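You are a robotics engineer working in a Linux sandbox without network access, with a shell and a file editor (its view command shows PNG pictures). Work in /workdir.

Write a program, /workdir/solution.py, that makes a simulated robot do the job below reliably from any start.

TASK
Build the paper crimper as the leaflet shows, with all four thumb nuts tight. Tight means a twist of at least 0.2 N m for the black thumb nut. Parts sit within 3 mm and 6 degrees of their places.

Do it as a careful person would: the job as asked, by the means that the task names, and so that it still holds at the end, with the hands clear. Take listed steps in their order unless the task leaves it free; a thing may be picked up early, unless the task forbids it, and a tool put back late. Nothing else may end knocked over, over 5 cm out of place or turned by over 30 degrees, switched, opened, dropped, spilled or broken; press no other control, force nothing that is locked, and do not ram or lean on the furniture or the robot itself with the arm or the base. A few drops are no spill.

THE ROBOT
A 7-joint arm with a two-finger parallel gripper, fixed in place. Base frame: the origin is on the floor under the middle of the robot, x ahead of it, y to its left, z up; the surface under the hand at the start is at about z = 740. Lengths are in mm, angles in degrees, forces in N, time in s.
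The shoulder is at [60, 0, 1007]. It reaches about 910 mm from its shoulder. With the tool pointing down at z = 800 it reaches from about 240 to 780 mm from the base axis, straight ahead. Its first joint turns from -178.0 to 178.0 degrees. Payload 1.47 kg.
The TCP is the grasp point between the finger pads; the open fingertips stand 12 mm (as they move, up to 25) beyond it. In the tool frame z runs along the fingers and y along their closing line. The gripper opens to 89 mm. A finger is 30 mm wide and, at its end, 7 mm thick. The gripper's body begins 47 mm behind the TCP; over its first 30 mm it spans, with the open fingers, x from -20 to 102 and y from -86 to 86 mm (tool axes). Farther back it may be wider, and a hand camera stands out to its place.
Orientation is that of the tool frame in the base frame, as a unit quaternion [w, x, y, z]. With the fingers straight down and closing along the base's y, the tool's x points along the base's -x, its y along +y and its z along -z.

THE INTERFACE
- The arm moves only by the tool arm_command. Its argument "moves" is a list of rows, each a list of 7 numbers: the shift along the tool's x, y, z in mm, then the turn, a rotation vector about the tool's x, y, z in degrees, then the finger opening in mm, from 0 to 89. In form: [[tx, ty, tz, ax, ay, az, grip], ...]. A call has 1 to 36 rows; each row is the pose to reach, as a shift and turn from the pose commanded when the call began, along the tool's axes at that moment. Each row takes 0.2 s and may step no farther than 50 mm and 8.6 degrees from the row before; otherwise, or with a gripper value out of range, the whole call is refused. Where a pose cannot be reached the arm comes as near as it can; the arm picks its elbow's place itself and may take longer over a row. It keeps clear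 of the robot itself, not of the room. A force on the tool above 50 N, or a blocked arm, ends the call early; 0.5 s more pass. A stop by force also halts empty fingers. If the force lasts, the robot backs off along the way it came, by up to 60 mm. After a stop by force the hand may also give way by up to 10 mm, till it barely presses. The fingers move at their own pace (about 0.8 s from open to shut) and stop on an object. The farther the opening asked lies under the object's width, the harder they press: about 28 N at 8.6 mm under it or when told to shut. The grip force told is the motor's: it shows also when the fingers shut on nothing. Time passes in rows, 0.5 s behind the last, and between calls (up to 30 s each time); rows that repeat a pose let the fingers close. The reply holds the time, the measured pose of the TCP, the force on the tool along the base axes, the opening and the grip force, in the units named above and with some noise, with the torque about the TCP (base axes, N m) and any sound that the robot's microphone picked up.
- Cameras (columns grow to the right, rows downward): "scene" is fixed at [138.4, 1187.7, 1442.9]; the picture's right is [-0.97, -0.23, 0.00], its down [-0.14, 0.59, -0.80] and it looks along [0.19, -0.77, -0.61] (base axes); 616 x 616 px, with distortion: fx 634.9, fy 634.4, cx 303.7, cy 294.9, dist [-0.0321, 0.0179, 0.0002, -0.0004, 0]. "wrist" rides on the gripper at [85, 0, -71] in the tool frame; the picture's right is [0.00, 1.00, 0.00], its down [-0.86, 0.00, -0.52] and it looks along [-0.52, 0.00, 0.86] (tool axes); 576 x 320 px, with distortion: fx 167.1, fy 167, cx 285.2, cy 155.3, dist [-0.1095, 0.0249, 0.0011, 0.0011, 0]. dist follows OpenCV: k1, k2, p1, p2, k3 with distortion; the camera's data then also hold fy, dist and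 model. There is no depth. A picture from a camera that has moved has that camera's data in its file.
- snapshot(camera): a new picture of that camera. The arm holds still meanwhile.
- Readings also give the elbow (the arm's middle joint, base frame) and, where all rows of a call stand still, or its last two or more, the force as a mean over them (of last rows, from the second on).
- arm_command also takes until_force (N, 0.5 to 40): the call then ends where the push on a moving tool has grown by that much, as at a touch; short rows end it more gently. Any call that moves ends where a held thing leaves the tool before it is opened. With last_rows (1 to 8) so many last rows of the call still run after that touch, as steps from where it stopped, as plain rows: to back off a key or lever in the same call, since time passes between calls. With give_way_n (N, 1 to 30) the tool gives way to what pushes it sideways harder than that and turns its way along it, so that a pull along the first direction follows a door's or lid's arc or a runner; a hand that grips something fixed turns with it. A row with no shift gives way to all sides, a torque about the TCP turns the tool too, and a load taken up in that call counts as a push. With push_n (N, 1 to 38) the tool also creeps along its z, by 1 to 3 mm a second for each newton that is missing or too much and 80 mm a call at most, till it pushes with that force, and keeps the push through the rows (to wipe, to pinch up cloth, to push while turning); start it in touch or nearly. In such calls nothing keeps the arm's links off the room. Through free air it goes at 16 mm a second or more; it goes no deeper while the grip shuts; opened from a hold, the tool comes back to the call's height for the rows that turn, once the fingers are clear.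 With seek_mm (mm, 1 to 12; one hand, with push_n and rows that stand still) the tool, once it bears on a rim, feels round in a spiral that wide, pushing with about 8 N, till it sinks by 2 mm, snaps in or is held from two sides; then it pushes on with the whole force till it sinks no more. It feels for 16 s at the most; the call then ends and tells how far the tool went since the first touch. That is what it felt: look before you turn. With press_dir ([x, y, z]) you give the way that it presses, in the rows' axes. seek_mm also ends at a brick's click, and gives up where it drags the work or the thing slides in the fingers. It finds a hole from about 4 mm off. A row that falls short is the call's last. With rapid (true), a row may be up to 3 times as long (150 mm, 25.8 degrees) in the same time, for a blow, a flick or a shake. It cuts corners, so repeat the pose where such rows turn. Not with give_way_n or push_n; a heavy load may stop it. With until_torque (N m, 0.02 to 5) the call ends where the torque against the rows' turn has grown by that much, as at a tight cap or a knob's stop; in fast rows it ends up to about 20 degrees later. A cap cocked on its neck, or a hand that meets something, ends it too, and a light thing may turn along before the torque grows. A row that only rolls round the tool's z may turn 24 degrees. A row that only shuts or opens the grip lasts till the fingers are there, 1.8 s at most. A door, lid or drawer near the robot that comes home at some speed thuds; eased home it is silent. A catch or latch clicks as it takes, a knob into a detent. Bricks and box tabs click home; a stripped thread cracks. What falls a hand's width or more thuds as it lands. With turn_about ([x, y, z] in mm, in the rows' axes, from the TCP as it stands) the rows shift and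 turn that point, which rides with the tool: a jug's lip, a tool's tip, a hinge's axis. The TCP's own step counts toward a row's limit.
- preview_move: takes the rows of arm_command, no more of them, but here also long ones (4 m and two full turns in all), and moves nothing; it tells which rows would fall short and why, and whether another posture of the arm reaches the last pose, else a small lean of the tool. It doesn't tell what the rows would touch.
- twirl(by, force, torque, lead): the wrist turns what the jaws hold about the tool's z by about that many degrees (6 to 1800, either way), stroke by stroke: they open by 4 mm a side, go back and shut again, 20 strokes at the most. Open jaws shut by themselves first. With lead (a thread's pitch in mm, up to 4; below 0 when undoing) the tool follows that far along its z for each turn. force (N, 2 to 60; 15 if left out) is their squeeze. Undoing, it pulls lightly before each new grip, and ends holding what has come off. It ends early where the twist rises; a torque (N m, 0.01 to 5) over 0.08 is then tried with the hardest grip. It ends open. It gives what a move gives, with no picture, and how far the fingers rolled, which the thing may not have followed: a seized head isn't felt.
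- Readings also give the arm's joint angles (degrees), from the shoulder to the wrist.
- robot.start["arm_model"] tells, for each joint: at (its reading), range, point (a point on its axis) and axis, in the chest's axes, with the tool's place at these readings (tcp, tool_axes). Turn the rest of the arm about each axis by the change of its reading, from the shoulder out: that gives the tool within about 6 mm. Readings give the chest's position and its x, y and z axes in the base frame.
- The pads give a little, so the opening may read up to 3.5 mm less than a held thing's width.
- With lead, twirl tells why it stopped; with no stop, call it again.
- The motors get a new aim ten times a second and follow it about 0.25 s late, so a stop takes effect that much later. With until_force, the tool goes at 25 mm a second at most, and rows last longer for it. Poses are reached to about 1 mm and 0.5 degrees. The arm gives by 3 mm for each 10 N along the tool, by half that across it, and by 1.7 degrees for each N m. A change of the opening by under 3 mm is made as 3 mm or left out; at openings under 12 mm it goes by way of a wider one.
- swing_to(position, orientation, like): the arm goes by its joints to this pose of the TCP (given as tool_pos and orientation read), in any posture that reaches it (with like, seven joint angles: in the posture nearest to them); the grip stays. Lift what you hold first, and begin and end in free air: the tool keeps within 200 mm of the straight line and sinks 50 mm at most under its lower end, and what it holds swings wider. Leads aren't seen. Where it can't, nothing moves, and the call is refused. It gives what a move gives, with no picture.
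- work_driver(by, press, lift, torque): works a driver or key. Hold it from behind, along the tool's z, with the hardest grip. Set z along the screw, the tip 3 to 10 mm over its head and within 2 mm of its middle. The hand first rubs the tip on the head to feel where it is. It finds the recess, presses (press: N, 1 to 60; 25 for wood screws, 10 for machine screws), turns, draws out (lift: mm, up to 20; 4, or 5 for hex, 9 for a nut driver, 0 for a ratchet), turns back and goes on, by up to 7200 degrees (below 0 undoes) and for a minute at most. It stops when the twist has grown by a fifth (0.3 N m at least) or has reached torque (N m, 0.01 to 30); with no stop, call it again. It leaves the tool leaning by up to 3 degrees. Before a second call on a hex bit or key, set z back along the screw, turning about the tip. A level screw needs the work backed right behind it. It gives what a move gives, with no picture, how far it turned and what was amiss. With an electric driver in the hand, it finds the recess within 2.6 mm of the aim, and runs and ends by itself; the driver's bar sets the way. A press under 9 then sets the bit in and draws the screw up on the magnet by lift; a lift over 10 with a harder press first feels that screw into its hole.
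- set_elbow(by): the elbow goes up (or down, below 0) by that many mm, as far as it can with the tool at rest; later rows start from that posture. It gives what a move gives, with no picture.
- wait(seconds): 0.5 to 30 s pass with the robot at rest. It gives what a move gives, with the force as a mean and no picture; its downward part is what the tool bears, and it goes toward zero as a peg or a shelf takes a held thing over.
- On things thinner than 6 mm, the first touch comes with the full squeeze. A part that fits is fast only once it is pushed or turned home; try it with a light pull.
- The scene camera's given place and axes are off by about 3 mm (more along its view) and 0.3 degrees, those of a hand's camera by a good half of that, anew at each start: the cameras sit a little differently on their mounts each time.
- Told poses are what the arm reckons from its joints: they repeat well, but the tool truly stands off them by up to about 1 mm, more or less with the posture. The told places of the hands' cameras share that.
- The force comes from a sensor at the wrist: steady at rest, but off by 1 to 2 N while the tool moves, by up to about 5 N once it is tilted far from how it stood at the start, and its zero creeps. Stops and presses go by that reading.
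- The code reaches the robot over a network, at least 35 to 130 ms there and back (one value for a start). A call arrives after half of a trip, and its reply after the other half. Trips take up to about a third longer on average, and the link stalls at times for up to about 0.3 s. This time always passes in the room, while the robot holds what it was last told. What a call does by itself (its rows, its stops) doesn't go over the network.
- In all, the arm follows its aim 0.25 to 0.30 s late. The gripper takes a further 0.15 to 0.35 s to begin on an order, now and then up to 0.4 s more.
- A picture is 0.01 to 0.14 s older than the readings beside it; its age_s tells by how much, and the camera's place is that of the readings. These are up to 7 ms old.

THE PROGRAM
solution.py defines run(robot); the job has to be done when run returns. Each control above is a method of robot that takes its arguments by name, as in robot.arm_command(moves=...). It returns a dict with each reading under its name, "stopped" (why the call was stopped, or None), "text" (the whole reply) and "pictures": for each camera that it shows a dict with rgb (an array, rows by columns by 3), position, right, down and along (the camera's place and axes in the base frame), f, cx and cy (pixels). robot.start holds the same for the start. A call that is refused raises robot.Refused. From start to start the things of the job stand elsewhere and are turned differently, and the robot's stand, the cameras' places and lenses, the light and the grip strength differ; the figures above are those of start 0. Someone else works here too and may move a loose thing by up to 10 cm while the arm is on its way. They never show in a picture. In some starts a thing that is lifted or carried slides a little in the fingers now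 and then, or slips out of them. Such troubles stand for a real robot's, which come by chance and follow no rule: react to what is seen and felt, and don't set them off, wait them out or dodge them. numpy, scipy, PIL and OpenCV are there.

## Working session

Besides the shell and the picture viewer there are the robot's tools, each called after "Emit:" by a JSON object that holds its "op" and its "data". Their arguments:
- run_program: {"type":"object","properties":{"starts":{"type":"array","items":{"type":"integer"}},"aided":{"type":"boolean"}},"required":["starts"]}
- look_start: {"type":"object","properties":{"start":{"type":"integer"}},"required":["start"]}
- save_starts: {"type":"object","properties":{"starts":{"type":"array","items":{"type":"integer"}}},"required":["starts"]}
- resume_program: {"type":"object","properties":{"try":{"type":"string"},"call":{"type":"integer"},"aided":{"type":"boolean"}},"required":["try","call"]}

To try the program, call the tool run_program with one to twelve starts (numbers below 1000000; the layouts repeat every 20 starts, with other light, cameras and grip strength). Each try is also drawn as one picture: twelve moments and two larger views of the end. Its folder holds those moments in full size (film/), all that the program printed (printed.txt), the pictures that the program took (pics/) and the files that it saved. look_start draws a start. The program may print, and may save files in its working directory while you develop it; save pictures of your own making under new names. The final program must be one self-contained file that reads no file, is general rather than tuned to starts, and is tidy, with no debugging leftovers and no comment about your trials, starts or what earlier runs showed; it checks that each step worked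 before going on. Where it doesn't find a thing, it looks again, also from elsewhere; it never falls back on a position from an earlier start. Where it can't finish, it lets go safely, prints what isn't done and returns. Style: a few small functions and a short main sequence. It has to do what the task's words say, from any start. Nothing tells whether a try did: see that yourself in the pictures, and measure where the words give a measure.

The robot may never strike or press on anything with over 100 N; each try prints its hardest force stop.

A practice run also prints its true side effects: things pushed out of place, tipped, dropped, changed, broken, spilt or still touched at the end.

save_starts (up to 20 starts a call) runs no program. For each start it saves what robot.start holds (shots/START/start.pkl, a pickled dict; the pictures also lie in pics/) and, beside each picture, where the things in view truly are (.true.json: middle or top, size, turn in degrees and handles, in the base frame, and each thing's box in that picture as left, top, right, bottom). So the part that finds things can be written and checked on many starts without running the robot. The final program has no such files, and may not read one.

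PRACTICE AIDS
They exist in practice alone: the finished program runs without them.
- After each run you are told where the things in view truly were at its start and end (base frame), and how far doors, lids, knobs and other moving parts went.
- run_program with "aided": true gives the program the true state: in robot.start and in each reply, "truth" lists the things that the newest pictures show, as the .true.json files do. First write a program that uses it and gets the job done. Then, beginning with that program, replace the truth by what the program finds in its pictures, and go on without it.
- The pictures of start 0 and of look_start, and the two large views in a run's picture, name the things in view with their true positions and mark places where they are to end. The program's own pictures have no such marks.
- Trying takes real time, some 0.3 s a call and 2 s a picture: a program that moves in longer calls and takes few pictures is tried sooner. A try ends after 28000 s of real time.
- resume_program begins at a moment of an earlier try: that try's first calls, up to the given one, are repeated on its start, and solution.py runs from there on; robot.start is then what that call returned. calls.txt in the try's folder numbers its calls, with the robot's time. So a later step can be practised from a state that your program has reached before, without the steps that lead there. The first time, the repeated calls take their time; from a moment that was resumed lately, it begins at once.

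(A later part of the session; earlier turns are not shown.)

Emit:
{"op": "run_program", "data": {"starts": [60,61,62,63,64,65,66,68,69,70,73,79], "aided": true}}

```text
start 60: the program ran to its end; ended at 1371 s after 679 calls; force stops 0; side effects: none; picture: runs/028_start60/film.png
truly, at the start (base frame, mm): black side block middle [582.0, 413.0, 753.0], turned 11.0 degrees; black side block middle [417.0, 115.0, 753.0], turned -152.0 degrees; white side block middle [396.0, 656.0, 755.0], turned -86.0 degrees; white side block middle [337.0, 100.0, 755.0], turned 43.0 degrees; teal side block middle [362.0, 570.0, 754.0], turned -80.0 degrees; teal side block middle [330.0, 172.0, 754.0], turned -73.0 degrees; knob roller middle [484.0, 89.0, 765.0], turned -90.0 degrees; plain roller middle [486.0, 600.0, 765.0], turned -90.0 degrees; crimper bridge middle [242.0, 372.0, 744.0], turned -86.0 degrees; yellow buffer middle [380.0, 502.0, 747.0], turned -77.0 degrees; yellow buffer middle [534.0, 615.0, 747.0], turned -118.0 degrees; yellow buffer middle [238.0, 46.0, 747.0], turned -96.0 degrees; yellow buffer middle [620.0, -48.0, 747.0], turned -87.0 degrees; feed block middle [285.0, 684.0, 762.0], turned 55.0 degrees; feed block middle [310.0, -34.0, 762.0], turned -127.0 degrees; black thumb nut middle [368.0, 784.0, 747.0], turned -56.0 degrees
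truly, at the end (base frame, mm): black side block middle [430.0, 281.0, 767.0], turned -90.0 degrees; black side block middle [430.0, 418.0, 767.0], turned -90.0 degrees; white side block middle [430.0, 419.0, 795.0], turned -90.0 degrees; white side block middle [429.0, 281.0, 795.0], turned 90.0 degrees; teal side block middle [430.0, 418.0, 825.0], turned -90.0 degrees; teal side block middle [430.0, 282.0, 825.0], turned -90.0 degrees; knob roller middle [430.0, 336.0, 780.0], turned -90.0 degrees; plain roller middle [429.0, 348.0, 811.0], turned 90.0 degrees; crimper bridge middle [242.0, 372.0, 744.0], turned -86.0 degrees; yellow buffer middle [401.0, 306.0, 761.0], turned -75.0 degrees; yellow buffer middle [534.0, 615.0, 747.0], turned -118.0 degrees; yellow buffer middle [238.0, 46.0, 747.0], turned -96.0 degrees; feed block middle [484.0, 350.0, 776.0], turned -90.0 degrees; feed block middle [376.0, 351.0, 776.0], turned -90.0 degrees; black thumb nut middle [368.0, 784.0, 747.0], turned -56.0 degrees; black thumb nut middle [310.0, 502.0, 747.0], turned -167.0 degrees
Stopped: a yellow buffer could not be built in. Not done: ye

start 61: the program ran to its end; ended at 2164 s after 1155 calls; force stops 0; side effects: crimp middle1 was dropped, not set down; crimp feed0 was dropped, not set down; crimp foot1 was dropped, not set down; crimp top1 was dropped, not set down; picture: runs/028_start61/film.png
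truly, at the start (base frame, mm): black side block middle [470.0, 150.0, 753.0], turned 142.0 degrees; black side block middle [441.0, -404.0, 753.0], turned 103.0 degrees; white side block middle [372.0, 192.0, 755.0], turned 1.0 degrees; white side block middle [341.0, -202.0, 755.0], turned 122.0 degrees; teal side block middle [472.0, 36.0, 754.0], turned 4.0 degrees; teal side block middle [437.0, -309.0, 754.0], turned -69.0 degrees; knob roller middle [584.0, -411.0, 765.0], turned -90.0 degrees; plain roller middle [586.0, 100.0, 765.0], turned -90.0 degrees; crimper bridge middle [323.0, -334.0, 744.0], turned -91.0 degrees; yellow buffer middle [418.0, 280.0, 747.0], turned 72.0 degrees; yellow buffer middle [676.0, -113.0, 747.0], turned 90.0 degrees; yellow buffer middle [415.0, 67.0, 747.0], turned 61.0 degrees; yellow buffer middle [679.0, -256.0, 747.0], turned 144.0 degrees; feed block middle [355.0, -104.0, 762.0], turned 103.0 degrees; feed block middle [412.0, -598.0, 762.0], turned 151.0 degrees; black thumb nut middle [327.0, 68.0, 747.0], turned 42.0 degrees
truly, at the end (base frame, mm): black side block middle [530.0, -218.0, 767.0], turned 90.0 degrees; black side block middle [530.0, -82.0, 767.0], turned 90.0 degrees; white side block middle [530.0, -81.0, 795.0], turned -90.0 degrees; white side block middle [530.0, -218.0, 795.0], turned 91.0 degrees; teal side block middle [530.0, -82.0, 825.0], turned -90.0 degrees; teal side block middle [530.0, -218.0, 825.0], turned -90.0 degrees; knob roller middle [530.0, -161.0, 780.0], turned -90.0 degrees; plain roller middle [530.0, -149.0, 811.0], turned 90.0 degrees; crimper bridge middle [323.0, -334.0, 744.0], turned -91.0 degrees; yellow buffer middle [501.0, 61.0, 748.0], turned 3.0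 degrees; yellow buffer middle [504.0, -218.0, 846.0], turned 81.0 degrees; yellow buffer middle [504.0, -82.0, 846.0], turned -46.0 degrees; yellow buffer middle [556.0, -218.0, 846.0], turned 160.0 degrees; feed block middle [584.0, -149.0, 776.0], turned -90.0 degrees; feed block middle [476.0, -150.0, 776.0], turned -90.0 degrees; black thumb nut middle [327.0, 68.0, 747.0], turned 42.0 degrees
Stopped: a yellow buffer could not be built in. Not done: ye

start 62: the program ran to its end; ended at 1323 s after 627 calls; force stops 0; side effects: none; picture: runs/028_start62/film.png
truly, at the start (base frame, mm): black side block middle [164.0, 486.0, 753.0], turned 9.0 degrees; black side block middle [838.0, 102.0, 753.0], turned 8.0 degrees; white side block middle [117.0, 684.0, 755.0], turned -45.0 degrees; white side block middle [819.0, 316.0, 755.0], turned -87.0 degrees; teal side block middle [303.0, 284.0, 754.0], turned -160.0 degrees; teal side block middle [586.0, 90.0, 754.0], turned 15.0 degrees; knob roller middle [704.0, 193.0, 765.0], turned -45.0 degrees; plain roller middle [344.0, 556.0, 765.0], turned -45.0 degrees; crimper bridge middle [415.0, 194.0, 744.0], turned -45.0 degrees; yellow buffer middle [341.0, 486.0, 747.0], turned 2.0 degrees; yellow buffer middle [196.0, 327.0, 747.0], turned -145.0 degrees; yellow buffer middle [328.0, 169.0, 747.0], turned -7.0 degrees; yellow buffer middle [529.0, 2.0, 747.0], turned -42.0 degrees; feed block middle [298.0, 410.0, 762.0], turned -124.0 degrees; feed block middle [736.0, -70.0, 762.0], turned 102.0 degrees; black thumb nut middle [197.0, 384.0, 747.0], turned 50.0 degrees
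truly, at the end (base frame, mm): black side block middle [529.0, 291.0, 767.0], turned -45.0 degrees; black side block middle [433.0, 388.0, 767.0], turned -45.0 degrees; white side block middle [433.0, 388.0, 795.0], turned -45.0 degrees; white side block middle [529.0, 291.0, 795.0], turned -45.0 degrees; teal side block middle [529.0, 291.0, 825.0], turned 135.0 degrees; teal side block middle [433.0, 387.0, 825.0], turned 135.0 degrees; knob roller middle [490.0, 331.0, 780.0], turned -45.0 degrees; plain roller middle [481.0, 340.0, 811.0], turned 135.0 degrees; crimper bridge middle [415.0, 194.0, 744.0], turned -45.0 degrees; yellow buffer middle [341.0, 486.0, 747.0], turned 2.0 degrees; yellow buffer middle [196.0, 327.0, 747.0], turned -145.0 degrees; yellow buffer middle [328.0, 169.0, 747.0], turned -7.0 degrees; yellow buffer middle [529.0, 2.0, 747.0], turned -42.0 degrees; feed block middle [645.0, 129.0, 762.0], turned -120.0 degrees; feed block middle [736.0, -70.0, 762.0], turned 102.0 degrees; black thumb nut middle [197.0, 384.0, 747.0], turned 50.0 degrees
Stopped: the way with the feed block is blocked. Not done: f

start 63: the program ran to its end; ended at 1862 s after 940 calls; force stops 0; side effects: crimp foot0 was dropped, not set down; crimp foot1 was dropped, not set down; crimp top1 was dropped, not set down; crimp idler was dropped, not set down; picture: runs/028_start63/film.png
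truly, at the start (base frame, mm): black side block middle [247.0, 357.0, 753.0], turned -5.0 degrees; black side block middle [467.0, -166.0, 753.0], turned -145.0 degrees; white side block middle [469.0, 578.0, 755.0], turned -81.0 degrees; white side block middle [619.0, -213.0, 755.0], turned 110.0 degrees; teal side block middle [335.0, 598.0, 754.0], turned 168.0 degrees; teal side block middle [326.0, -123.0, 754.0], turned 176.0 degrees; knob roller middle [534.0, -61.0, 765.0], turned -90.0 degrees; plain roller middle [536.0, 450.0, 765.0], turned -90.0 degrees; crimper bridge middle [298.0, 180.0, 744.0], turned 101.0 degrees; yellow buffer middle [313.0, 393.0, 747.0], turned -36.0 degrees; yellow buffer middle [402.0, 392.0, 747.0], turned 7.0 degrees; yellow buffer middle [369.0, -35.0, 747.0], turned -89.0 degrees; yellow buffer middle [612.0, 81.0, 747.0], turned -153.0 degrees; feed block middle [450.0, 699.0, 762.0], turned 81.0 degrees; feed block middle [651.0, -56.0, 762.0], turned -18.0 degrees; black thumb nut middle [315.0, 442.0, 747.0], turned -87.0 degrees
truly, at the end (base frame, mm): black side block middle [481.0, 132.0, 767.0], turned -90.0 degrees; black side block middle [480.0, 268.0, 767.0], turned -90.0 degrees; white side block middle [480.0, 132.0, 795.0], turned -90.0 degrees; white side block middle [480.0, 268.0, 795.0], turned -90.0 degrees; teal side block middle [480.0, 269.0, 825.0], turned 90.0 degrees; teal side block middle [480.0, 132.0, 825.0], turned -90.0 degrees; knob roller middle [480.0, 191.0, 780.0], turned -90.0 degrees; plain roller middle [480.0, 200.0, 811.0], turned -90.0 degrees; crimper bridge middle [298.0, 180.0, 744.0], turned 101.0 degrees; yellow buffer middle [313.0, 393.0, 747.0], turned -36.0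 degrees; yellow buffer middle [455.0, 132.0, 846.0], turned -30.0 degrees; yellow buffer middle [439.0, 248.0, 761.0], turned 100.0 degrees; yellow buffer middle [506.0, 132.0, 846.0], turned 154.0 degrees; feed block middle [426.0, 200.0, 776.0], turned 90.0 degrees; feed block middle [535.0, 201.0, 776.0], turned -90.0 degrees; black thumb nut middle [315.0, 442.0, 747.0], turned -87.0 degrees
Stopped: a yellow buffer could not be built in. Not done: ye

start 64: the program ran to its end; ended at 1814 s after 940 calls; force stops 0; side effects: crimp foot0 was dropped, not set down; crimp drive was dropped, not set down; crimp bridge was dropped, not set down; crimp middle0 was dropped, not set down; crimp feed0 was dropped, not set down; picture: runs/028_start64/film.png
truly, at the start (base frame, mm): black side block middle [630.0, 454.0, 753.0], turned 171.0 degrees; black side block middle [289.0, -42.0, 753.0], turned -4.0 degrees; white side block middle [290.0, 407.0, 755.0], turned -20.0 degrees; white side block middle [439.0, -141.0, 755.0], turned -45.0 degrees; teal side block middle [299.0, 548.0, 754.0], turned -119.0 degrees; teal side block middle [337.0, -124.0, 754.0], turned -6.0 degrees; knob roller middle [534.0, -161.0, 765.0], turned -90.0 degrees; plain roller middle [536.0, 350.0, 765.0], turned -90.0 degrees; crimper bridge middle [302.0, 198.0, 744.0], turned 97.0 degrees; yellow buffer middle [393.0, 258.0, 747.0], turned -146.0 degrees; yellow buffer middle [394.0, 522.0, 747.0], turned 136.0 degrees; yellow buffer middle [627.0, 58.0, 747.0], turned 169.0 degrees; yellow buffer middle [626.0, -23.0, 747.0], turned -91.0 degrees; feed block middle [442.0, 397.0, 762.0], turned -162.0 degrees; feed block middle [394.0, -349.0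, 762.0], turned -15.0 degrees; black thumb nut middle [629.0, 197.0, 747.0], turned 150.0 degrees
truly, at the end (base frame, mm): black side block middle [481.0, 32.0, 767.0], turned 90.0 degrees; black side block middle [479.0, 168.0, 767.0], turned 90.0 degrees; white side block middle [480.0, 168.0, 795.0], turned 90.0 degrees; white side block middle [481.0, 32.0, 795.0], turned -90.0 degrees; teal side block middle [480.0, 169.0, 825.0], turned 90.0 degrees; teal side block middle [480.0, 32.0, 825.0], turned 90.0 degrees; knob roller middle [480.0, 90.0, 780.0], turned -89.0 degrees; plain roller middle [481.0, 99.0, 811.0], turned -90.0 degrees; crimper bridge middle [480.0, 100.0, 857.0], turned 90.0 degrees; yellow buffer middle [455.0, 32.0, 846.0], turned 176.0 degrees; yellow buffer middle [506.0, 168.0, 846.0], turned 106.0 degrees; yellow buffer middle [454.0, 168.0, 846.0], turned 7.0 degrees; yellow buffer middle [507.0, 32.0, 846.0], turned -39.0 degrees; feed block middle [534.0, 100.0, 776.0], turned 90.0 degrees; feed block middle [426.0, 100.0, 776.0], turned 90.0 degrees; black thumb nut middle [629.0, 197.0, 747.0], turned 150.0 degrees
Stopped: DEV END. Not done: black thumb nut, black thumb nut

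start 65: the program ran to its end; ended at 1356 s after 717 calls; force stops 0; side effects: crimp feed0 was dropped, not set down; crimp middle1 was dropped, not set down; crimp top0 was dropped, not set down; crimp foot1 was dropped, not set down; picture: runs/028_start65/film.png
truly, at the start (base frame, mm): black side block middle [708.0, 125.0, 753.0], turned 176.0 degrees; black side block middle [541.0, -242.0, 753.0], turned -175.0 degrees; white side block middle [498.0, 499.0, 755.0], turned -25.0 degrees; white side block middle [711.0, -147.0, 755.0], turned 146.0 degrees; teal side block middle [521.0, 409.0, 754.0], turned 106.0 degrees; teal side block middle [535.0, 29.0, 754.0], turned 163.0 degrees; knob roller middle [634.0, -61.0, 765.0], turned -90.0 degrees; plain roller middle [636.0, 450.0, 765.0], turned -90.0 degrees; crimper bridge middle [418.0, 130.0, 744.0], turned -81.0 degrees; yellow buffer middle [440.0, 403.0, 747.0], turned -77.0 degrees; yellow buffer middle [415.0, 293.0, 747.0], turned -177.0 degrees; yellow buffer middle [471.0, 17.0, 747.0], turned -73.0 degrees; yellow buffer middle [449.0, -134.0, 747.0], turned 96.0 degrees; feed block middle [422.0, 635.0, 762.0], turned -46.0 degrees; feed block middle [550.0, -90.0, 762.0], turned -152.0 degrees; black thumb nut middle [471.0, 348.0, 747.0], turned -134.0 degrees
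truly, at the end (base frame, mm): black side block middle [581.0, 132.0, 767.0], turned 89.0 degrees; black side block middle [581.0, 268.0, 767.0], turned -89.0 degrees; white side block middle [580.0, 132.0, 795.0], turned -90.0 degrees; white side block middle [581.0, 269.0, 795.0], turned 90.0 degrees; teal side block middle [581.0, 269.0, 825.0], turned 90.0 degrees; teal side block middle [581.0, 132.0, 825.0], turned -90.0 degrees; knob roller middle [581.0, 189.0, 780.0], turned -90.0 degrees; plain roller middle [581.0, 200.0, 811.0], turned -90.0 degrees; crimper bridge middle [418.0, 130.0, 744.0], turned -81.0 degrees; yellow buffer middle [555.0, 268.0, 846.0], turned -83.0 degrees; yellow buffer middle [554.0, 132.0, 846.0], turned 153.0 degrees; yellow buffer middle [606.0, 131.0, 846.0], turned 153.0 degrees; yellow buffer middle [526.0, 191.0, 802.0], turned 148.0 degrees; feed block middle [525.0, 200.0, 776.0], turned -90.0 degrees; feed block middle [635.0, 200.0, 776.0], turned -90.0 degrees; black thumb nut middle [471.0, 348.0, 747.0], turned -134.0 degrees
Stopped: DEV END. Not done: yellow buffer, crimper bridge, b

start 66: the program ran to its end; ended at 712 s after 470 calls; force stops 0; side effects: crimp middle1 on the floor; picture: runs/028_start66/film.png
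truly, at the start (base frame, mm): black side block middle [196.0, 355.0, 753.0], turned -108.0 degrees; black side block middle [801.0, 280.0, 753.0], turned -39.0 degrees; white side block middle [308.0, 476.0, 755.0], turned -60.0 degrees; white side block middle [600.0, -53.0, 755.0], turned 69.0 degrees; teal side block middle [154.0, 463.0, 754.0], turned 99.0 degrees; teal side block middle [587.0, 106.0, 754.0], turned -112.0 degrees; knob roller middle [704.0, 193.0, 765.0], turned -45.0 degrees; plain roller middle [344.0, 556.0, 765.0], turned -45.0 degrees; crimper bridge middle [363.0, 221.0, 744.0], turned -45.0 degrees; yellow buffer middle [262.0, 234.0, 747.0], turned 101.0 degrees; yellow buffer middle [272.0, 312.0, 747.0], turned -167.0 degrees; yellow buffer middle [529.0, 30.0, 747.0], turned 107.0 degrees; feed block middle [242.0, 677.0, 762.0], turned 67.0 degrees; feed block middle [701.0, -33.0, 762.0], turned 102.0 degrees; black thumb nut middle [248.0, 419.0, 747.0], turned -128.0 degrees; black thumb nut middle [433.0, 574.0, 747.0], turned -95.0 degrees
truly, at the end (base frame, mm): black side block middle [529.0, 291.0, 767.0], turned -45.0 degrees; black side block middle [432.0, 387.0, 767.0], turned -45.0 degrees; white side block middle [528.0, 291.0, 795.0], turned -45.0 degrees; teal side block middle [154.0, 463.0, 754.0], turned 99.0 degrees; teal side block middle [587.0, 106.0, 754.0], turned -112.0 degrees; knob roller middle [488.0, 332.0, 780.0], turned -45.0 degrees; plain roller middle [344.0, 556.0, 765.0], turned -45.0 degrees; crimper bridge middle [363.0, 221.0, 744.0], turned -45.0 degrees; yellow buffer middle [262.0, 234.0, 747.0], turned 101.0 degrees; yellow buffer middle [272.0, 312.0, 747.0], turned -167.0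 degrees; yellow buffer middle [784.0, -53.0, 747.0], turned 14.0 degrees; yellow buffer middle [529.0, 30.0, 747.0], turned 107.0 degrees; feed block middle [242.0, 677.0, 762.0], turned 67.0 degrees; feed block middle [701.0, -33.0, 762.0], turned 102.0 degrees; black thumb nut middle [248.0, 419.0, 747.0], turned -128.0 degrees; black thumb nut middle [433.0, 574.0, 747.0], turned -95.0 degrees
Stopped: a white side block was not found. Not done: white s

start 68: the program ran to its end; ended at 2091 s after 1114 calls; force stops 0; side effects: crimp top1 was dropped, not set down; crimp idler was dropped, not set down; crimp feed1 was dropped, not set down; crimp drive was dropped, not set down; picture: runs/028_start68/film.png
truly, at the start (base frame, mm): black side block middle [443.0, 570.0, 753.0], turned 5.0 degrees; black side block middle [333.0, 13.0, 753.0], turned -159.0 degrees; white side block middle [462.0, 431.0, 755.0], turned -81.0 degrees; white side block middle [554.0, -159.0, 755.0], turned -48.0 degrees; teal side block middle [352.0, 512.0, 754.0], turned 136.0 degrees; teal side block middle [474.0, -4.0, 754.0], turned -127.0 degrees; knob roller middle [584.0, -11.0, 765.0], turned -90.0 degrees; plain roller middle [586.0, 500.0, 765.0], turned -90.0 degrees; crimper bridge middle [357.0, 274.0, 744.0], turned -100.0 degrees; yellow buffer middle [643.0, 415.0, 747.0], turned 153.0 degrees; yellow buffer middle [379.0, 581.0, 747.0], turned -74.0 degrees; yellow buffer middle [408.0, -223.0, 747.0], turned 71.0 degrees; yellow buffer middle [715.0, -65.0, 747.0], turned 176.0 degrees; feed block middle [478.0, 749.0, 762.0], turned -57.0 degrees; feed block middle [412.0, -100.0, 762.0], turned -52.0 degrees; black thumb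 nut middle [342.0, 410.0, 747.0], turned -7.0 degrees
truly, at the end (base frame, mm): black side block middle [530.0, 183.0, 767.0], turned -90.0 degrees; black side block middle [530.0, 318.0, 767.0], turned -91.0 degrees; white side block middle [530.0, 181.0, 795.0], turned -90.0 degrees; white side block middle [530.0, 319.0, 795.0], turned -90.0 degrees; teal side block middle [530.0, 182.0, 825.0], turned 91.0 degrees; teal side block middle [530.0, 318.0, 825.0], turned -90.0 degrees; knob roller middle [530.0, 238.0, 780.0], turned -90.0 degrees; plain roller middle [530.0, 248.0, 811.0], turned -90.0 degrees; crimper bridge middle [357.0, 274.0, 744.0], turned -100.0 degrees; yellow buffer middle [560.0, 293.0, 762.0], turned -6.0 degrees; yellow buffer middle [379.0, 581.0, 747.0], turned -74.0 degrees; yellow buffer middle [408.0, -223.0, 747.0], turned 71.0 degrees; yellow buffer middle [715.0, -65.0, 747.0], turned 176.0 degrees; feed block middle [584.0, 250.0, 776.0], turned -90.0 degrees; feed block middle [476.0, 250.0, 776.0], turned -90.0 degrees; black thumb nut middle [342.0, 410.0, 747.0], turned -7.0 degrees
Stopped: a yellow buffer could not be built in. Not done: ye

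start 69: the program ran to its end; ended at 1638 s after 839 calls; force stops 0; side effects: crimp middle0 was dropped, not set down; crimp foot0 was dropped, not set down; crimp drive was dropped, not set down; crimp middle1 was dropped, not set down; crimp feed1 was dropped, not set down; picture: runs/028_start69/film.png
truly, at the start (base frame, mm): black side block middle [387.0, 291.0, 753.0], turned -179.0 degrees; black side block middle [422.0, -303.0, 753.0], turned 34.0 degrees; white side block middle [537.0, 548.0, 755.0], turned 70.0 degrees; white side block middle [421.0, -68.0, 755.0], turned -104.0 degrees; teal side block middle [452.0, 488.0, 754.0], turned 159.0 degrees; teal side block middle [478.0, -129.0, 754.0], turned -90.0 degrees; knob roller middle [584.0, -111.0, 765.0], turned -90.0 degrees; plain roller middle [586.0, 400.0, 765.0], turned -90.0 degrees; crimper bridge middle [362.0, 157.0, 744.0], turned -88.0 degrees; yellow buffer middle [417.0, 376.0, 747.0], turned 137.0 degrees; yellow buffer middle [396.0, 426.0, 747.0], turned -110.0 degrees; yellow buffer middle [354.0, -25.0, 747.0], turned -8.0 degrees; yellow buffer middle [678.0, 12.0, 747.0], turned -102.0 degrees; feed block middle [362.0, 580.0, 762.0], turned 104.0 degrees; feed block middle [570.0, -289.0, 762.0], turned 140.0 degrees; black thumb nut middle [672.0, 170.0, 747.0], turned 150.0 degrees
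truly, at the end (base frame, mm): black side block middle [530.0, 81.0, 767.0], turned -90.0 degrees; black side block middle [530.0, 218.0, 767.0], turned 90.0 degrees; white side block middle [530.0, 82.0, 795.0], turned -90.0 degrees; white side block middle [531.0, 218.0, 795.0], turned 90.0 degrees; teal side block middle [531.0, 218.0, 825.0], turned 89.0 degrees; teal side block middle [531.0, 82.0, 825.0], turned -90.0 degrees; knob roller middle [530.0, 139.0, 780.0], turned -90.0 degrees; plain roller middle [530.0, 149.0, 811.0], turned -90.0 degrees; crimper bridge middle [530.0, 150.0, 857.0], turned -90.0 degrees; yellow buffer middle [505.0, 218.0, 846.0], turned 141.0 degrees; yellow buffer middle [505.0, 82.0, 846.0], turned -6.0 degrees; yellow buffer middle [556.0, 81.0, 846.0], turned -117.0 degrees; feed block middle [585.0, 150.0, 776.0], turned 90.0 degrees; feed block middle [476.0, 151.0, 776.0], turned 90.0 degrees; black thumb nut middle [672.0, 170.0, 747.0], turned 150.0 degrees; black thumb nut middle [516.0, 399.0, 747.0], turned -165.0 degrees
Stopped: DEV END. Not done: black thumb nut, black thumb nut

start 70: the program ran to its end; ended at 1943 s after 1045 calls; force stops 0; side effects: none; picture: runs/028_start70/film.png
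truly, at the start (base frame, mm): black side block middle [459.0, 468.0, 753.0], turned 97.0 degrees; black side block middle [389.0, -284.0, 753.0], turned 6.0 degrees; white side block middle [423.0, 379.0, 755.0], turned 151.0 degrees; white side block middle [392.0, -193.0, 755.0], turned -139.0 degrees; teal side block middle [662.0, 382.0, 754.0], turned -125.0 degrees; teal side block middle [331.0, -359.0, 754.0], turned 9.0 degrees; knob roller middle [584.0, -211.0, 765.0], turned -90.0 degrees; plain roller middle [586.0, 300.0, 765.0], turned -90.0 degrees; crimper bridge middle [355.0, 72.0, 744.0], turned -94.0 degrees; yellow buffer middle [679.0, -34.0, 747.0], turned -156.0 degrees; yellow buffer middle [321.0, 405.0, 747.0], turned 67.0 degrees; yellow buffer middle [429.0, -119.0, 747.0], turned 158.0 degrees; yellow buffer middle [740.0, -177.0, 747.0], turned 83.0 degrees; feed block middle [393.0, 223.0, 762.0], turned 19.0 degrees; feed block middle [508.0, -452.0, 762.0], turned 9.0 degrees; black thumb nut middle [650.0, 287.0, 747.0], turned 65.0 degrees
truly, at the end (base frame, mm): black side block middle [530.0, -18.0, 767.0], turned 90.0 degrees; black side block middle [530.0, 118.0, 767.0], turned 90.0 degrees; white side block middle [530.0, 118.0, 795.0], turned 90.0 degrees; white side block middle [530.0, -18.0, 795.0], turned -90.0 degrees; teal side block middle [530.0, -19.0, 825.0], turned 90.0 degrees; teal side block middle [530.0, 118.0, 825.0], turned 90.0 degrees; knob roller middle [530.0, 40.0, 780.0], turned -90.0 degrees; plain roller middle [530.0, 49.0, 811.0], turned -90.0 degrees; crimper bridge middle [529.0, 50.0, 857.0], turned -90.0 degrees; yellow buffer middle [557.0, -18.0, 846.0], turned -167.0 degrees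; yellow buffer middle [556.0, 118.0, 846.0], turned 22.0 degrees; yellow buffer middle [505.0, -18.0, 846.0], turned 101.0 degrees; yellow buffer middle [504.0, 118.0, 846.0], turned 167.0 degrees; feed block middle [585.0, 50.0, 776.0], turned -90.0 degrees; feed block middle [476.0, 50.0, 776.0], turned 90.0 degrees; black thumb nut middle [650.0, 287.0, 747.0], turned 65.0 degrees
Stopped: DEV END. Not done: black thumb nut, black thumb nut

start 73: the program ran to its end; ended at 1647 s after 907 calls; force stops 0; side effects: none; picture: runs/028_start73/film.png
truly, at the start (base frame, mm): black side block middle [193.0, 437.0, 753.0], turned 10.0 degrees; black side block middle [696.0, -36.0, 753.0], turned 26.0 degrees; white side block middle [341.0, 289.0, 755.0], turned 62.0 degrees; white side block middle [753.0, -140.0, 755.0], turned -134.0 degrees; teal side block middle [441.0, 321.0, 754.0], turned 121.0 degrees; teal side block middle [721.0, 60.0, 754.0], turned 175.0 degrees; knob roller middle [810.0, 87.0, 765.0], turned -45.0 degrees; plain roller middle [450.0, 449.0, 765.0], turned -45.0 degrees; crimper bridge middle [498.0, 110.0, 744.0], turned -43.0 degrees; yellow buffer middle [276.0, 255.0, 747.0], turned -149.0 degrees; yellow buffer middle [535.0, 595.0, 747.0], turned 75.0 degrees; yellow buffer middle [854.0, 109.0, 747.0], turned -136.0 degrees; yellow buffer middle [363.0, 203.0, 747.0], turned 42.0 degrees; feed block middle [343.0, 438.0, 762.0], turned 76.0 degrees; feed block middle [796.0, -74.0, 762.0], turned 148.0 degrees; black thumb nut middle [606.0, 503.0, 747.0], turned -54.0 degrees
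truly, at the end (base frame, mm): black side block middle [634.0, 185.0, 767.0], turned -45.0 degrees; black side block middle [539.0, 282.0, 767.0], turned 135.0 degrees; white side block middle [635.0, 185.0, 795.0], turned 136.0 degrees; white side block middle [538.0, 282.0, 795.0], turned -45.0 degrees; teal side block middle [635.0, 186.0, 825.0], turned 135.0 degrees; teal side block middle [538.0, 281.0, 825.0], turned 135.0 degrees; knob roller middle [595.0, 225.0, 780.0], turned -45.0 degrees; plain roller middle [586.0, 234.0, 811.0], turned 135.0 degrees; crimper bridge middle [586.0, 234.0, 857.0], turned 135.0 degrees; yellow buffer middle [520.0, 264.0, 846.0], turned -157.0 degrees; yellow buffer middle [558.0, 300.0, 846.0], turned 46.0 degrees; yellow buffer middle [653.0, 203.0, 846.0], turned -114.0 degrees; yellow buffer middle [616.0, 167.0, 846.0], turned 36.0 degrees; feed block middle [625.0, 272.0, 776.0], turned 135.0 degrees; feed block middle [548.0, 195.0, 776.0], turned -45.0 degrees; black thumb nut middle [606.0, 503.0, 747.0], turned -54.0 degrees
Stopped: DEV END. Not done: black thumb nut, black thumb nut

start 79: the program ran to its end; ended at 2355 s after 1235 calls; force stops 0; side effects: crimp top0 was dropped, not set down; crimp foot0 was dropped, not set down; crimp idler was dropped, not set down; crimp middle0 was dropped, not set down; crimp feed1 was dropped, not set down; picture: runs/028_start79/film.png
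truly, at the start (base frame, mm): black side block middle [539.0, -24.0, 753.0], turned -18.0 degrees; black side block middle [560.0, -379.0, 753.0], turned -159.0 degrees; white side block middle [389.0, -7.0, 755.0], turned -31.0 degrees; white side block middle [709.0, -482.0, 755.0], turned 152.0 degrees; teal side block middle [549.0, 148.0, 754.0], turned -3.0 degrees; teal side block middle [464.0, -423.0, 754.0], turned 21.0 degrees; knob roller middle [634.0, -461.0, 765.0], turned -90.0 degrees; plain roller middle [636.0, 50.0, 765.0], turned -90.0 degrees; crimper bridge middle [413.0, -200.0, 744.0], turned -90.0 degrees; yellow buffer middle [389.0, -86.0, 747.0], turned 145.0 degrees; yellow buffer middle [464.0, 20.0, 747.0], turned 150.0 degrees; yellow buffer middle [491.0, -19.0, 747.0], turned 81.0 degrees; yellow buffer middle [413.0, -524.0, 747.0], turned -52.0 degrees; feed block middle [501.0, 267.0, 762.0], turned -106.0 degrees; feed block middle [500.0, -632.0, 762.0], turned 60.0 degrees; black thumb nut middle [442.0, 79.0, 747.0], turned 101.0 degrees
truly, at the end (base frame, mm): black side block middle [580.0, -269.0, 767.0], turned -90.0 degrees; black side block middle [580.0, -132.0, 767.0], turned -90.0 degrees; white side block middle [579.0, -269.0, 795.0], turned -90.0 degrees; white side block middle [579.0, -132.0, 795.0], turned -90.0 degrees; teal side block middle [580.0, -133.0, 825.0], turned 90.0 degrees; teal side block middle [580.0, -268.0, 825.0], turned 90.0 degrees; knob roller middle [580.0, -214.0, 780.0], turned -90.0 degrees; plain roller middle [580.0, -200.0, 811.0], turned 90.0 degrees; crimper bridge middle [413.0, -200.0, 744.0], turned -90.0 degrees; yellow buffer middle [389.0, -86.0, 747.0], turned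 145.0 degrees; yellow buffer middle [449.0, 32.0, 747.0], turned 144.0 degrees; yellow buffer middle [464.0, 40.0, 748.0], turned -55.0 degrees; yellow buffer middle [413.0, -524.0, 747.0], turned -52.0 degrees; feed block middle [634.0, -200.0, 776.0], turned -90.0 degrees; feed block middle [428.0, -40.0, 775.0], turned -113.0 degrees; black thumb nut middle [442.0, 79.0, 747.0], turned 101.0 degrees
Stopped: a feed block could not be built in. Not done: feed
```

```bash
cd /workdir && ls && python3 sm.py 028 | cut -c1-260 | head -150
```

```text
cal17.npy
col.py
ed.py
geo.py
hz.py
keep_016.py
keep_022.py
keep_026.py
lg.sh
lib0.py
lint.py
log.txt
m1.py
m2.py
m3.py
meas.py
mk.sh
mkres.py
mkt.sh
mont.py
pic.py
pics
runs
shots
sm.py
solution.py
src
src_017
src_022
src_023
src_025
src_026
src_028
start0
t1.py
t10.py
t11.py
t12.py
t13.py
t14.py
t15.py
t16.py
t2.py
t3.py
t4.py
t5.py
t6.py
t7.py
t8.py
t9.py
t_det.py
t_leaf.py
t_loc.py
view
028_start60 679 calls 1371s real 2077 [ 0. -0.2] <0 drops [1,5,7,10,12,13,15]> SURVEY | 42:blab | 60:blab !72:heard: thud! <73 DROP 1 black side block 8> rec <89 FIND base [429,165,753]t0> | 107:knor SURVEY | 151:whib c8 | 186:whib MOVE25@196 aside | 222:plar 

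028_start61 1148 calls 2164s real 2642 [0.2 0.4] <0 drops [1,3,5,6,8,12,13]> SURVEY | 44:blab | 63:blab !76:heard: thud! <77 DROP 1 black side block 1> rec <93 FIND base [526,-99,768]^t1 true [527,-99,767]t0> MOVE21@103 aside rec <128 FIND [458,-472] [455,-474

028_start62 624 calls 1323s real 2084 [-0.6 0.6] <0 drops [1,2,5,6,8,11,14]> SURVEY | 40:blab SEAT@58 True[-0.1 0.3 1.6 0 0 0. ] q=0.53 | 58:blab MOVE28@68 aside <90 DROP 1 black side block 3> rec <108 FIND base None true [477,347,765]t90> <127 FIND [519,222] 

028_start63 940 calls 1862s real 2457 [-0.6 0.3] <0 drops [0,1,4,5,6,12,14]> SURVEY | 42:blab !55:heard: thud! <56 DROP 0 black side block 3> rec <72 FIND base [438,158,767]^t1 true [437,158,767]t0> MOVE7@82 aside rec <107 FIND [360,-274] [357,-276,753]t0 true

028_start64 940 calls 1814s real 2383 [-0.4 -0.2] <0 drops [0,2,4,5,8,11,14]> SURVEY | 43:blab MOVE18@53 aside !74:heard: thud! <75 DROP 0 black side block 0> rec <91 FIND base None> <104 FIND [480,-108] [477,-107,754]OVERt180 true [476,-107,753]t180> OVER MIS

028_start65 717 calls 1356s real 1749 [-0.7 0.2] <0 drops [1,4,5,7,9,11,12]> SURVEY | 42:blab | 60:blab !73:heard: thud! <74 DROP 1 black side block 1> rec <92 FIND base [576,219,768]^t0 true [575,219,767]t0> MOVE0@103 aside rec <128 FIND [607,-248] [604,-249,

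028_start66 470 calls 712s real 911 [-0.6 0.4] <0 drops [1,4,5,6,9,14,15]> SURVEY | 41:blab c3 | 67:blab MOVE32@77 aside !97:heard: thud! <98 DROP 1 black side block 3> rec <115 FIND base [384,432,761]^t14 true [385,431,762]t14> MISS@124 rec <141 FIND [355,443

028_start68 1114 calls 2092s real 2651 [-0.1 0.2] <0 drops [2,5,7,9,10,12,15]> SURVEY | 42:blab | 61:blab | 79:knor !93:heard: thud! <94 DROP 2 knob roller 6> rec <112 FIND base [449,157,769]@16^t1 true [452,157,769]t23> @16 | 130:whib | 149:whib MISS@152 SLID

028_start69 839 calls 1638s real 2361 [-0.8 0.2] <0 drops [0,2,3,4,9,12,14]> SURVEY | 45:blab !58:heard: thud! <59 DROP 0 black side block 4> rec <76 FIND base None true [506,101,765]t90> <93 FIND [590,36] None true [506,101,765]t90> <123 FIND [436,-54] [506,1

028_start70 1045 calls 1942s real 2499 [-0.2 -0.1] <0 drops [0,1,6,9,10,12,15]> SURVEY | 42:blab !55:heard: thud! <56 DROP 0 black side block 4> rec <72 FIND base [518,63,769]SIDE^t66 true [518,63,770]t64> SIDE MOVE17@82 aside rec <107 FIND [381,526] [334,460,

028_start73 907 calls 1647s real 2241 [-0.1 0.5] <0 drops [0,2,3,5,9,14,15]> SURVEY | 42:blab LEFT@54thud rec <71 FIND [261,406] [262,403,751]SIDEt90 true [262,402,751]t90> SIDE TURN55@81 aside rec <106 FIND [232,518] [232,516,753]t0 true [233,515,753]t0> LEFT

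028_start79 1235 calls 2355s real 2914 [-0.3 0.2] <0 drops [0,3,5,7,9,11,13]> SURVEY | 44:blab !58:heard: thud! <59 DROP 0 black side block 6> rec <76 FIND base [480,3,751]SIDEt90> SIDE MOVE0@86 aside rec <111 FIND [631,276] [629,275,751]SIDEt90 true [629,275,
```

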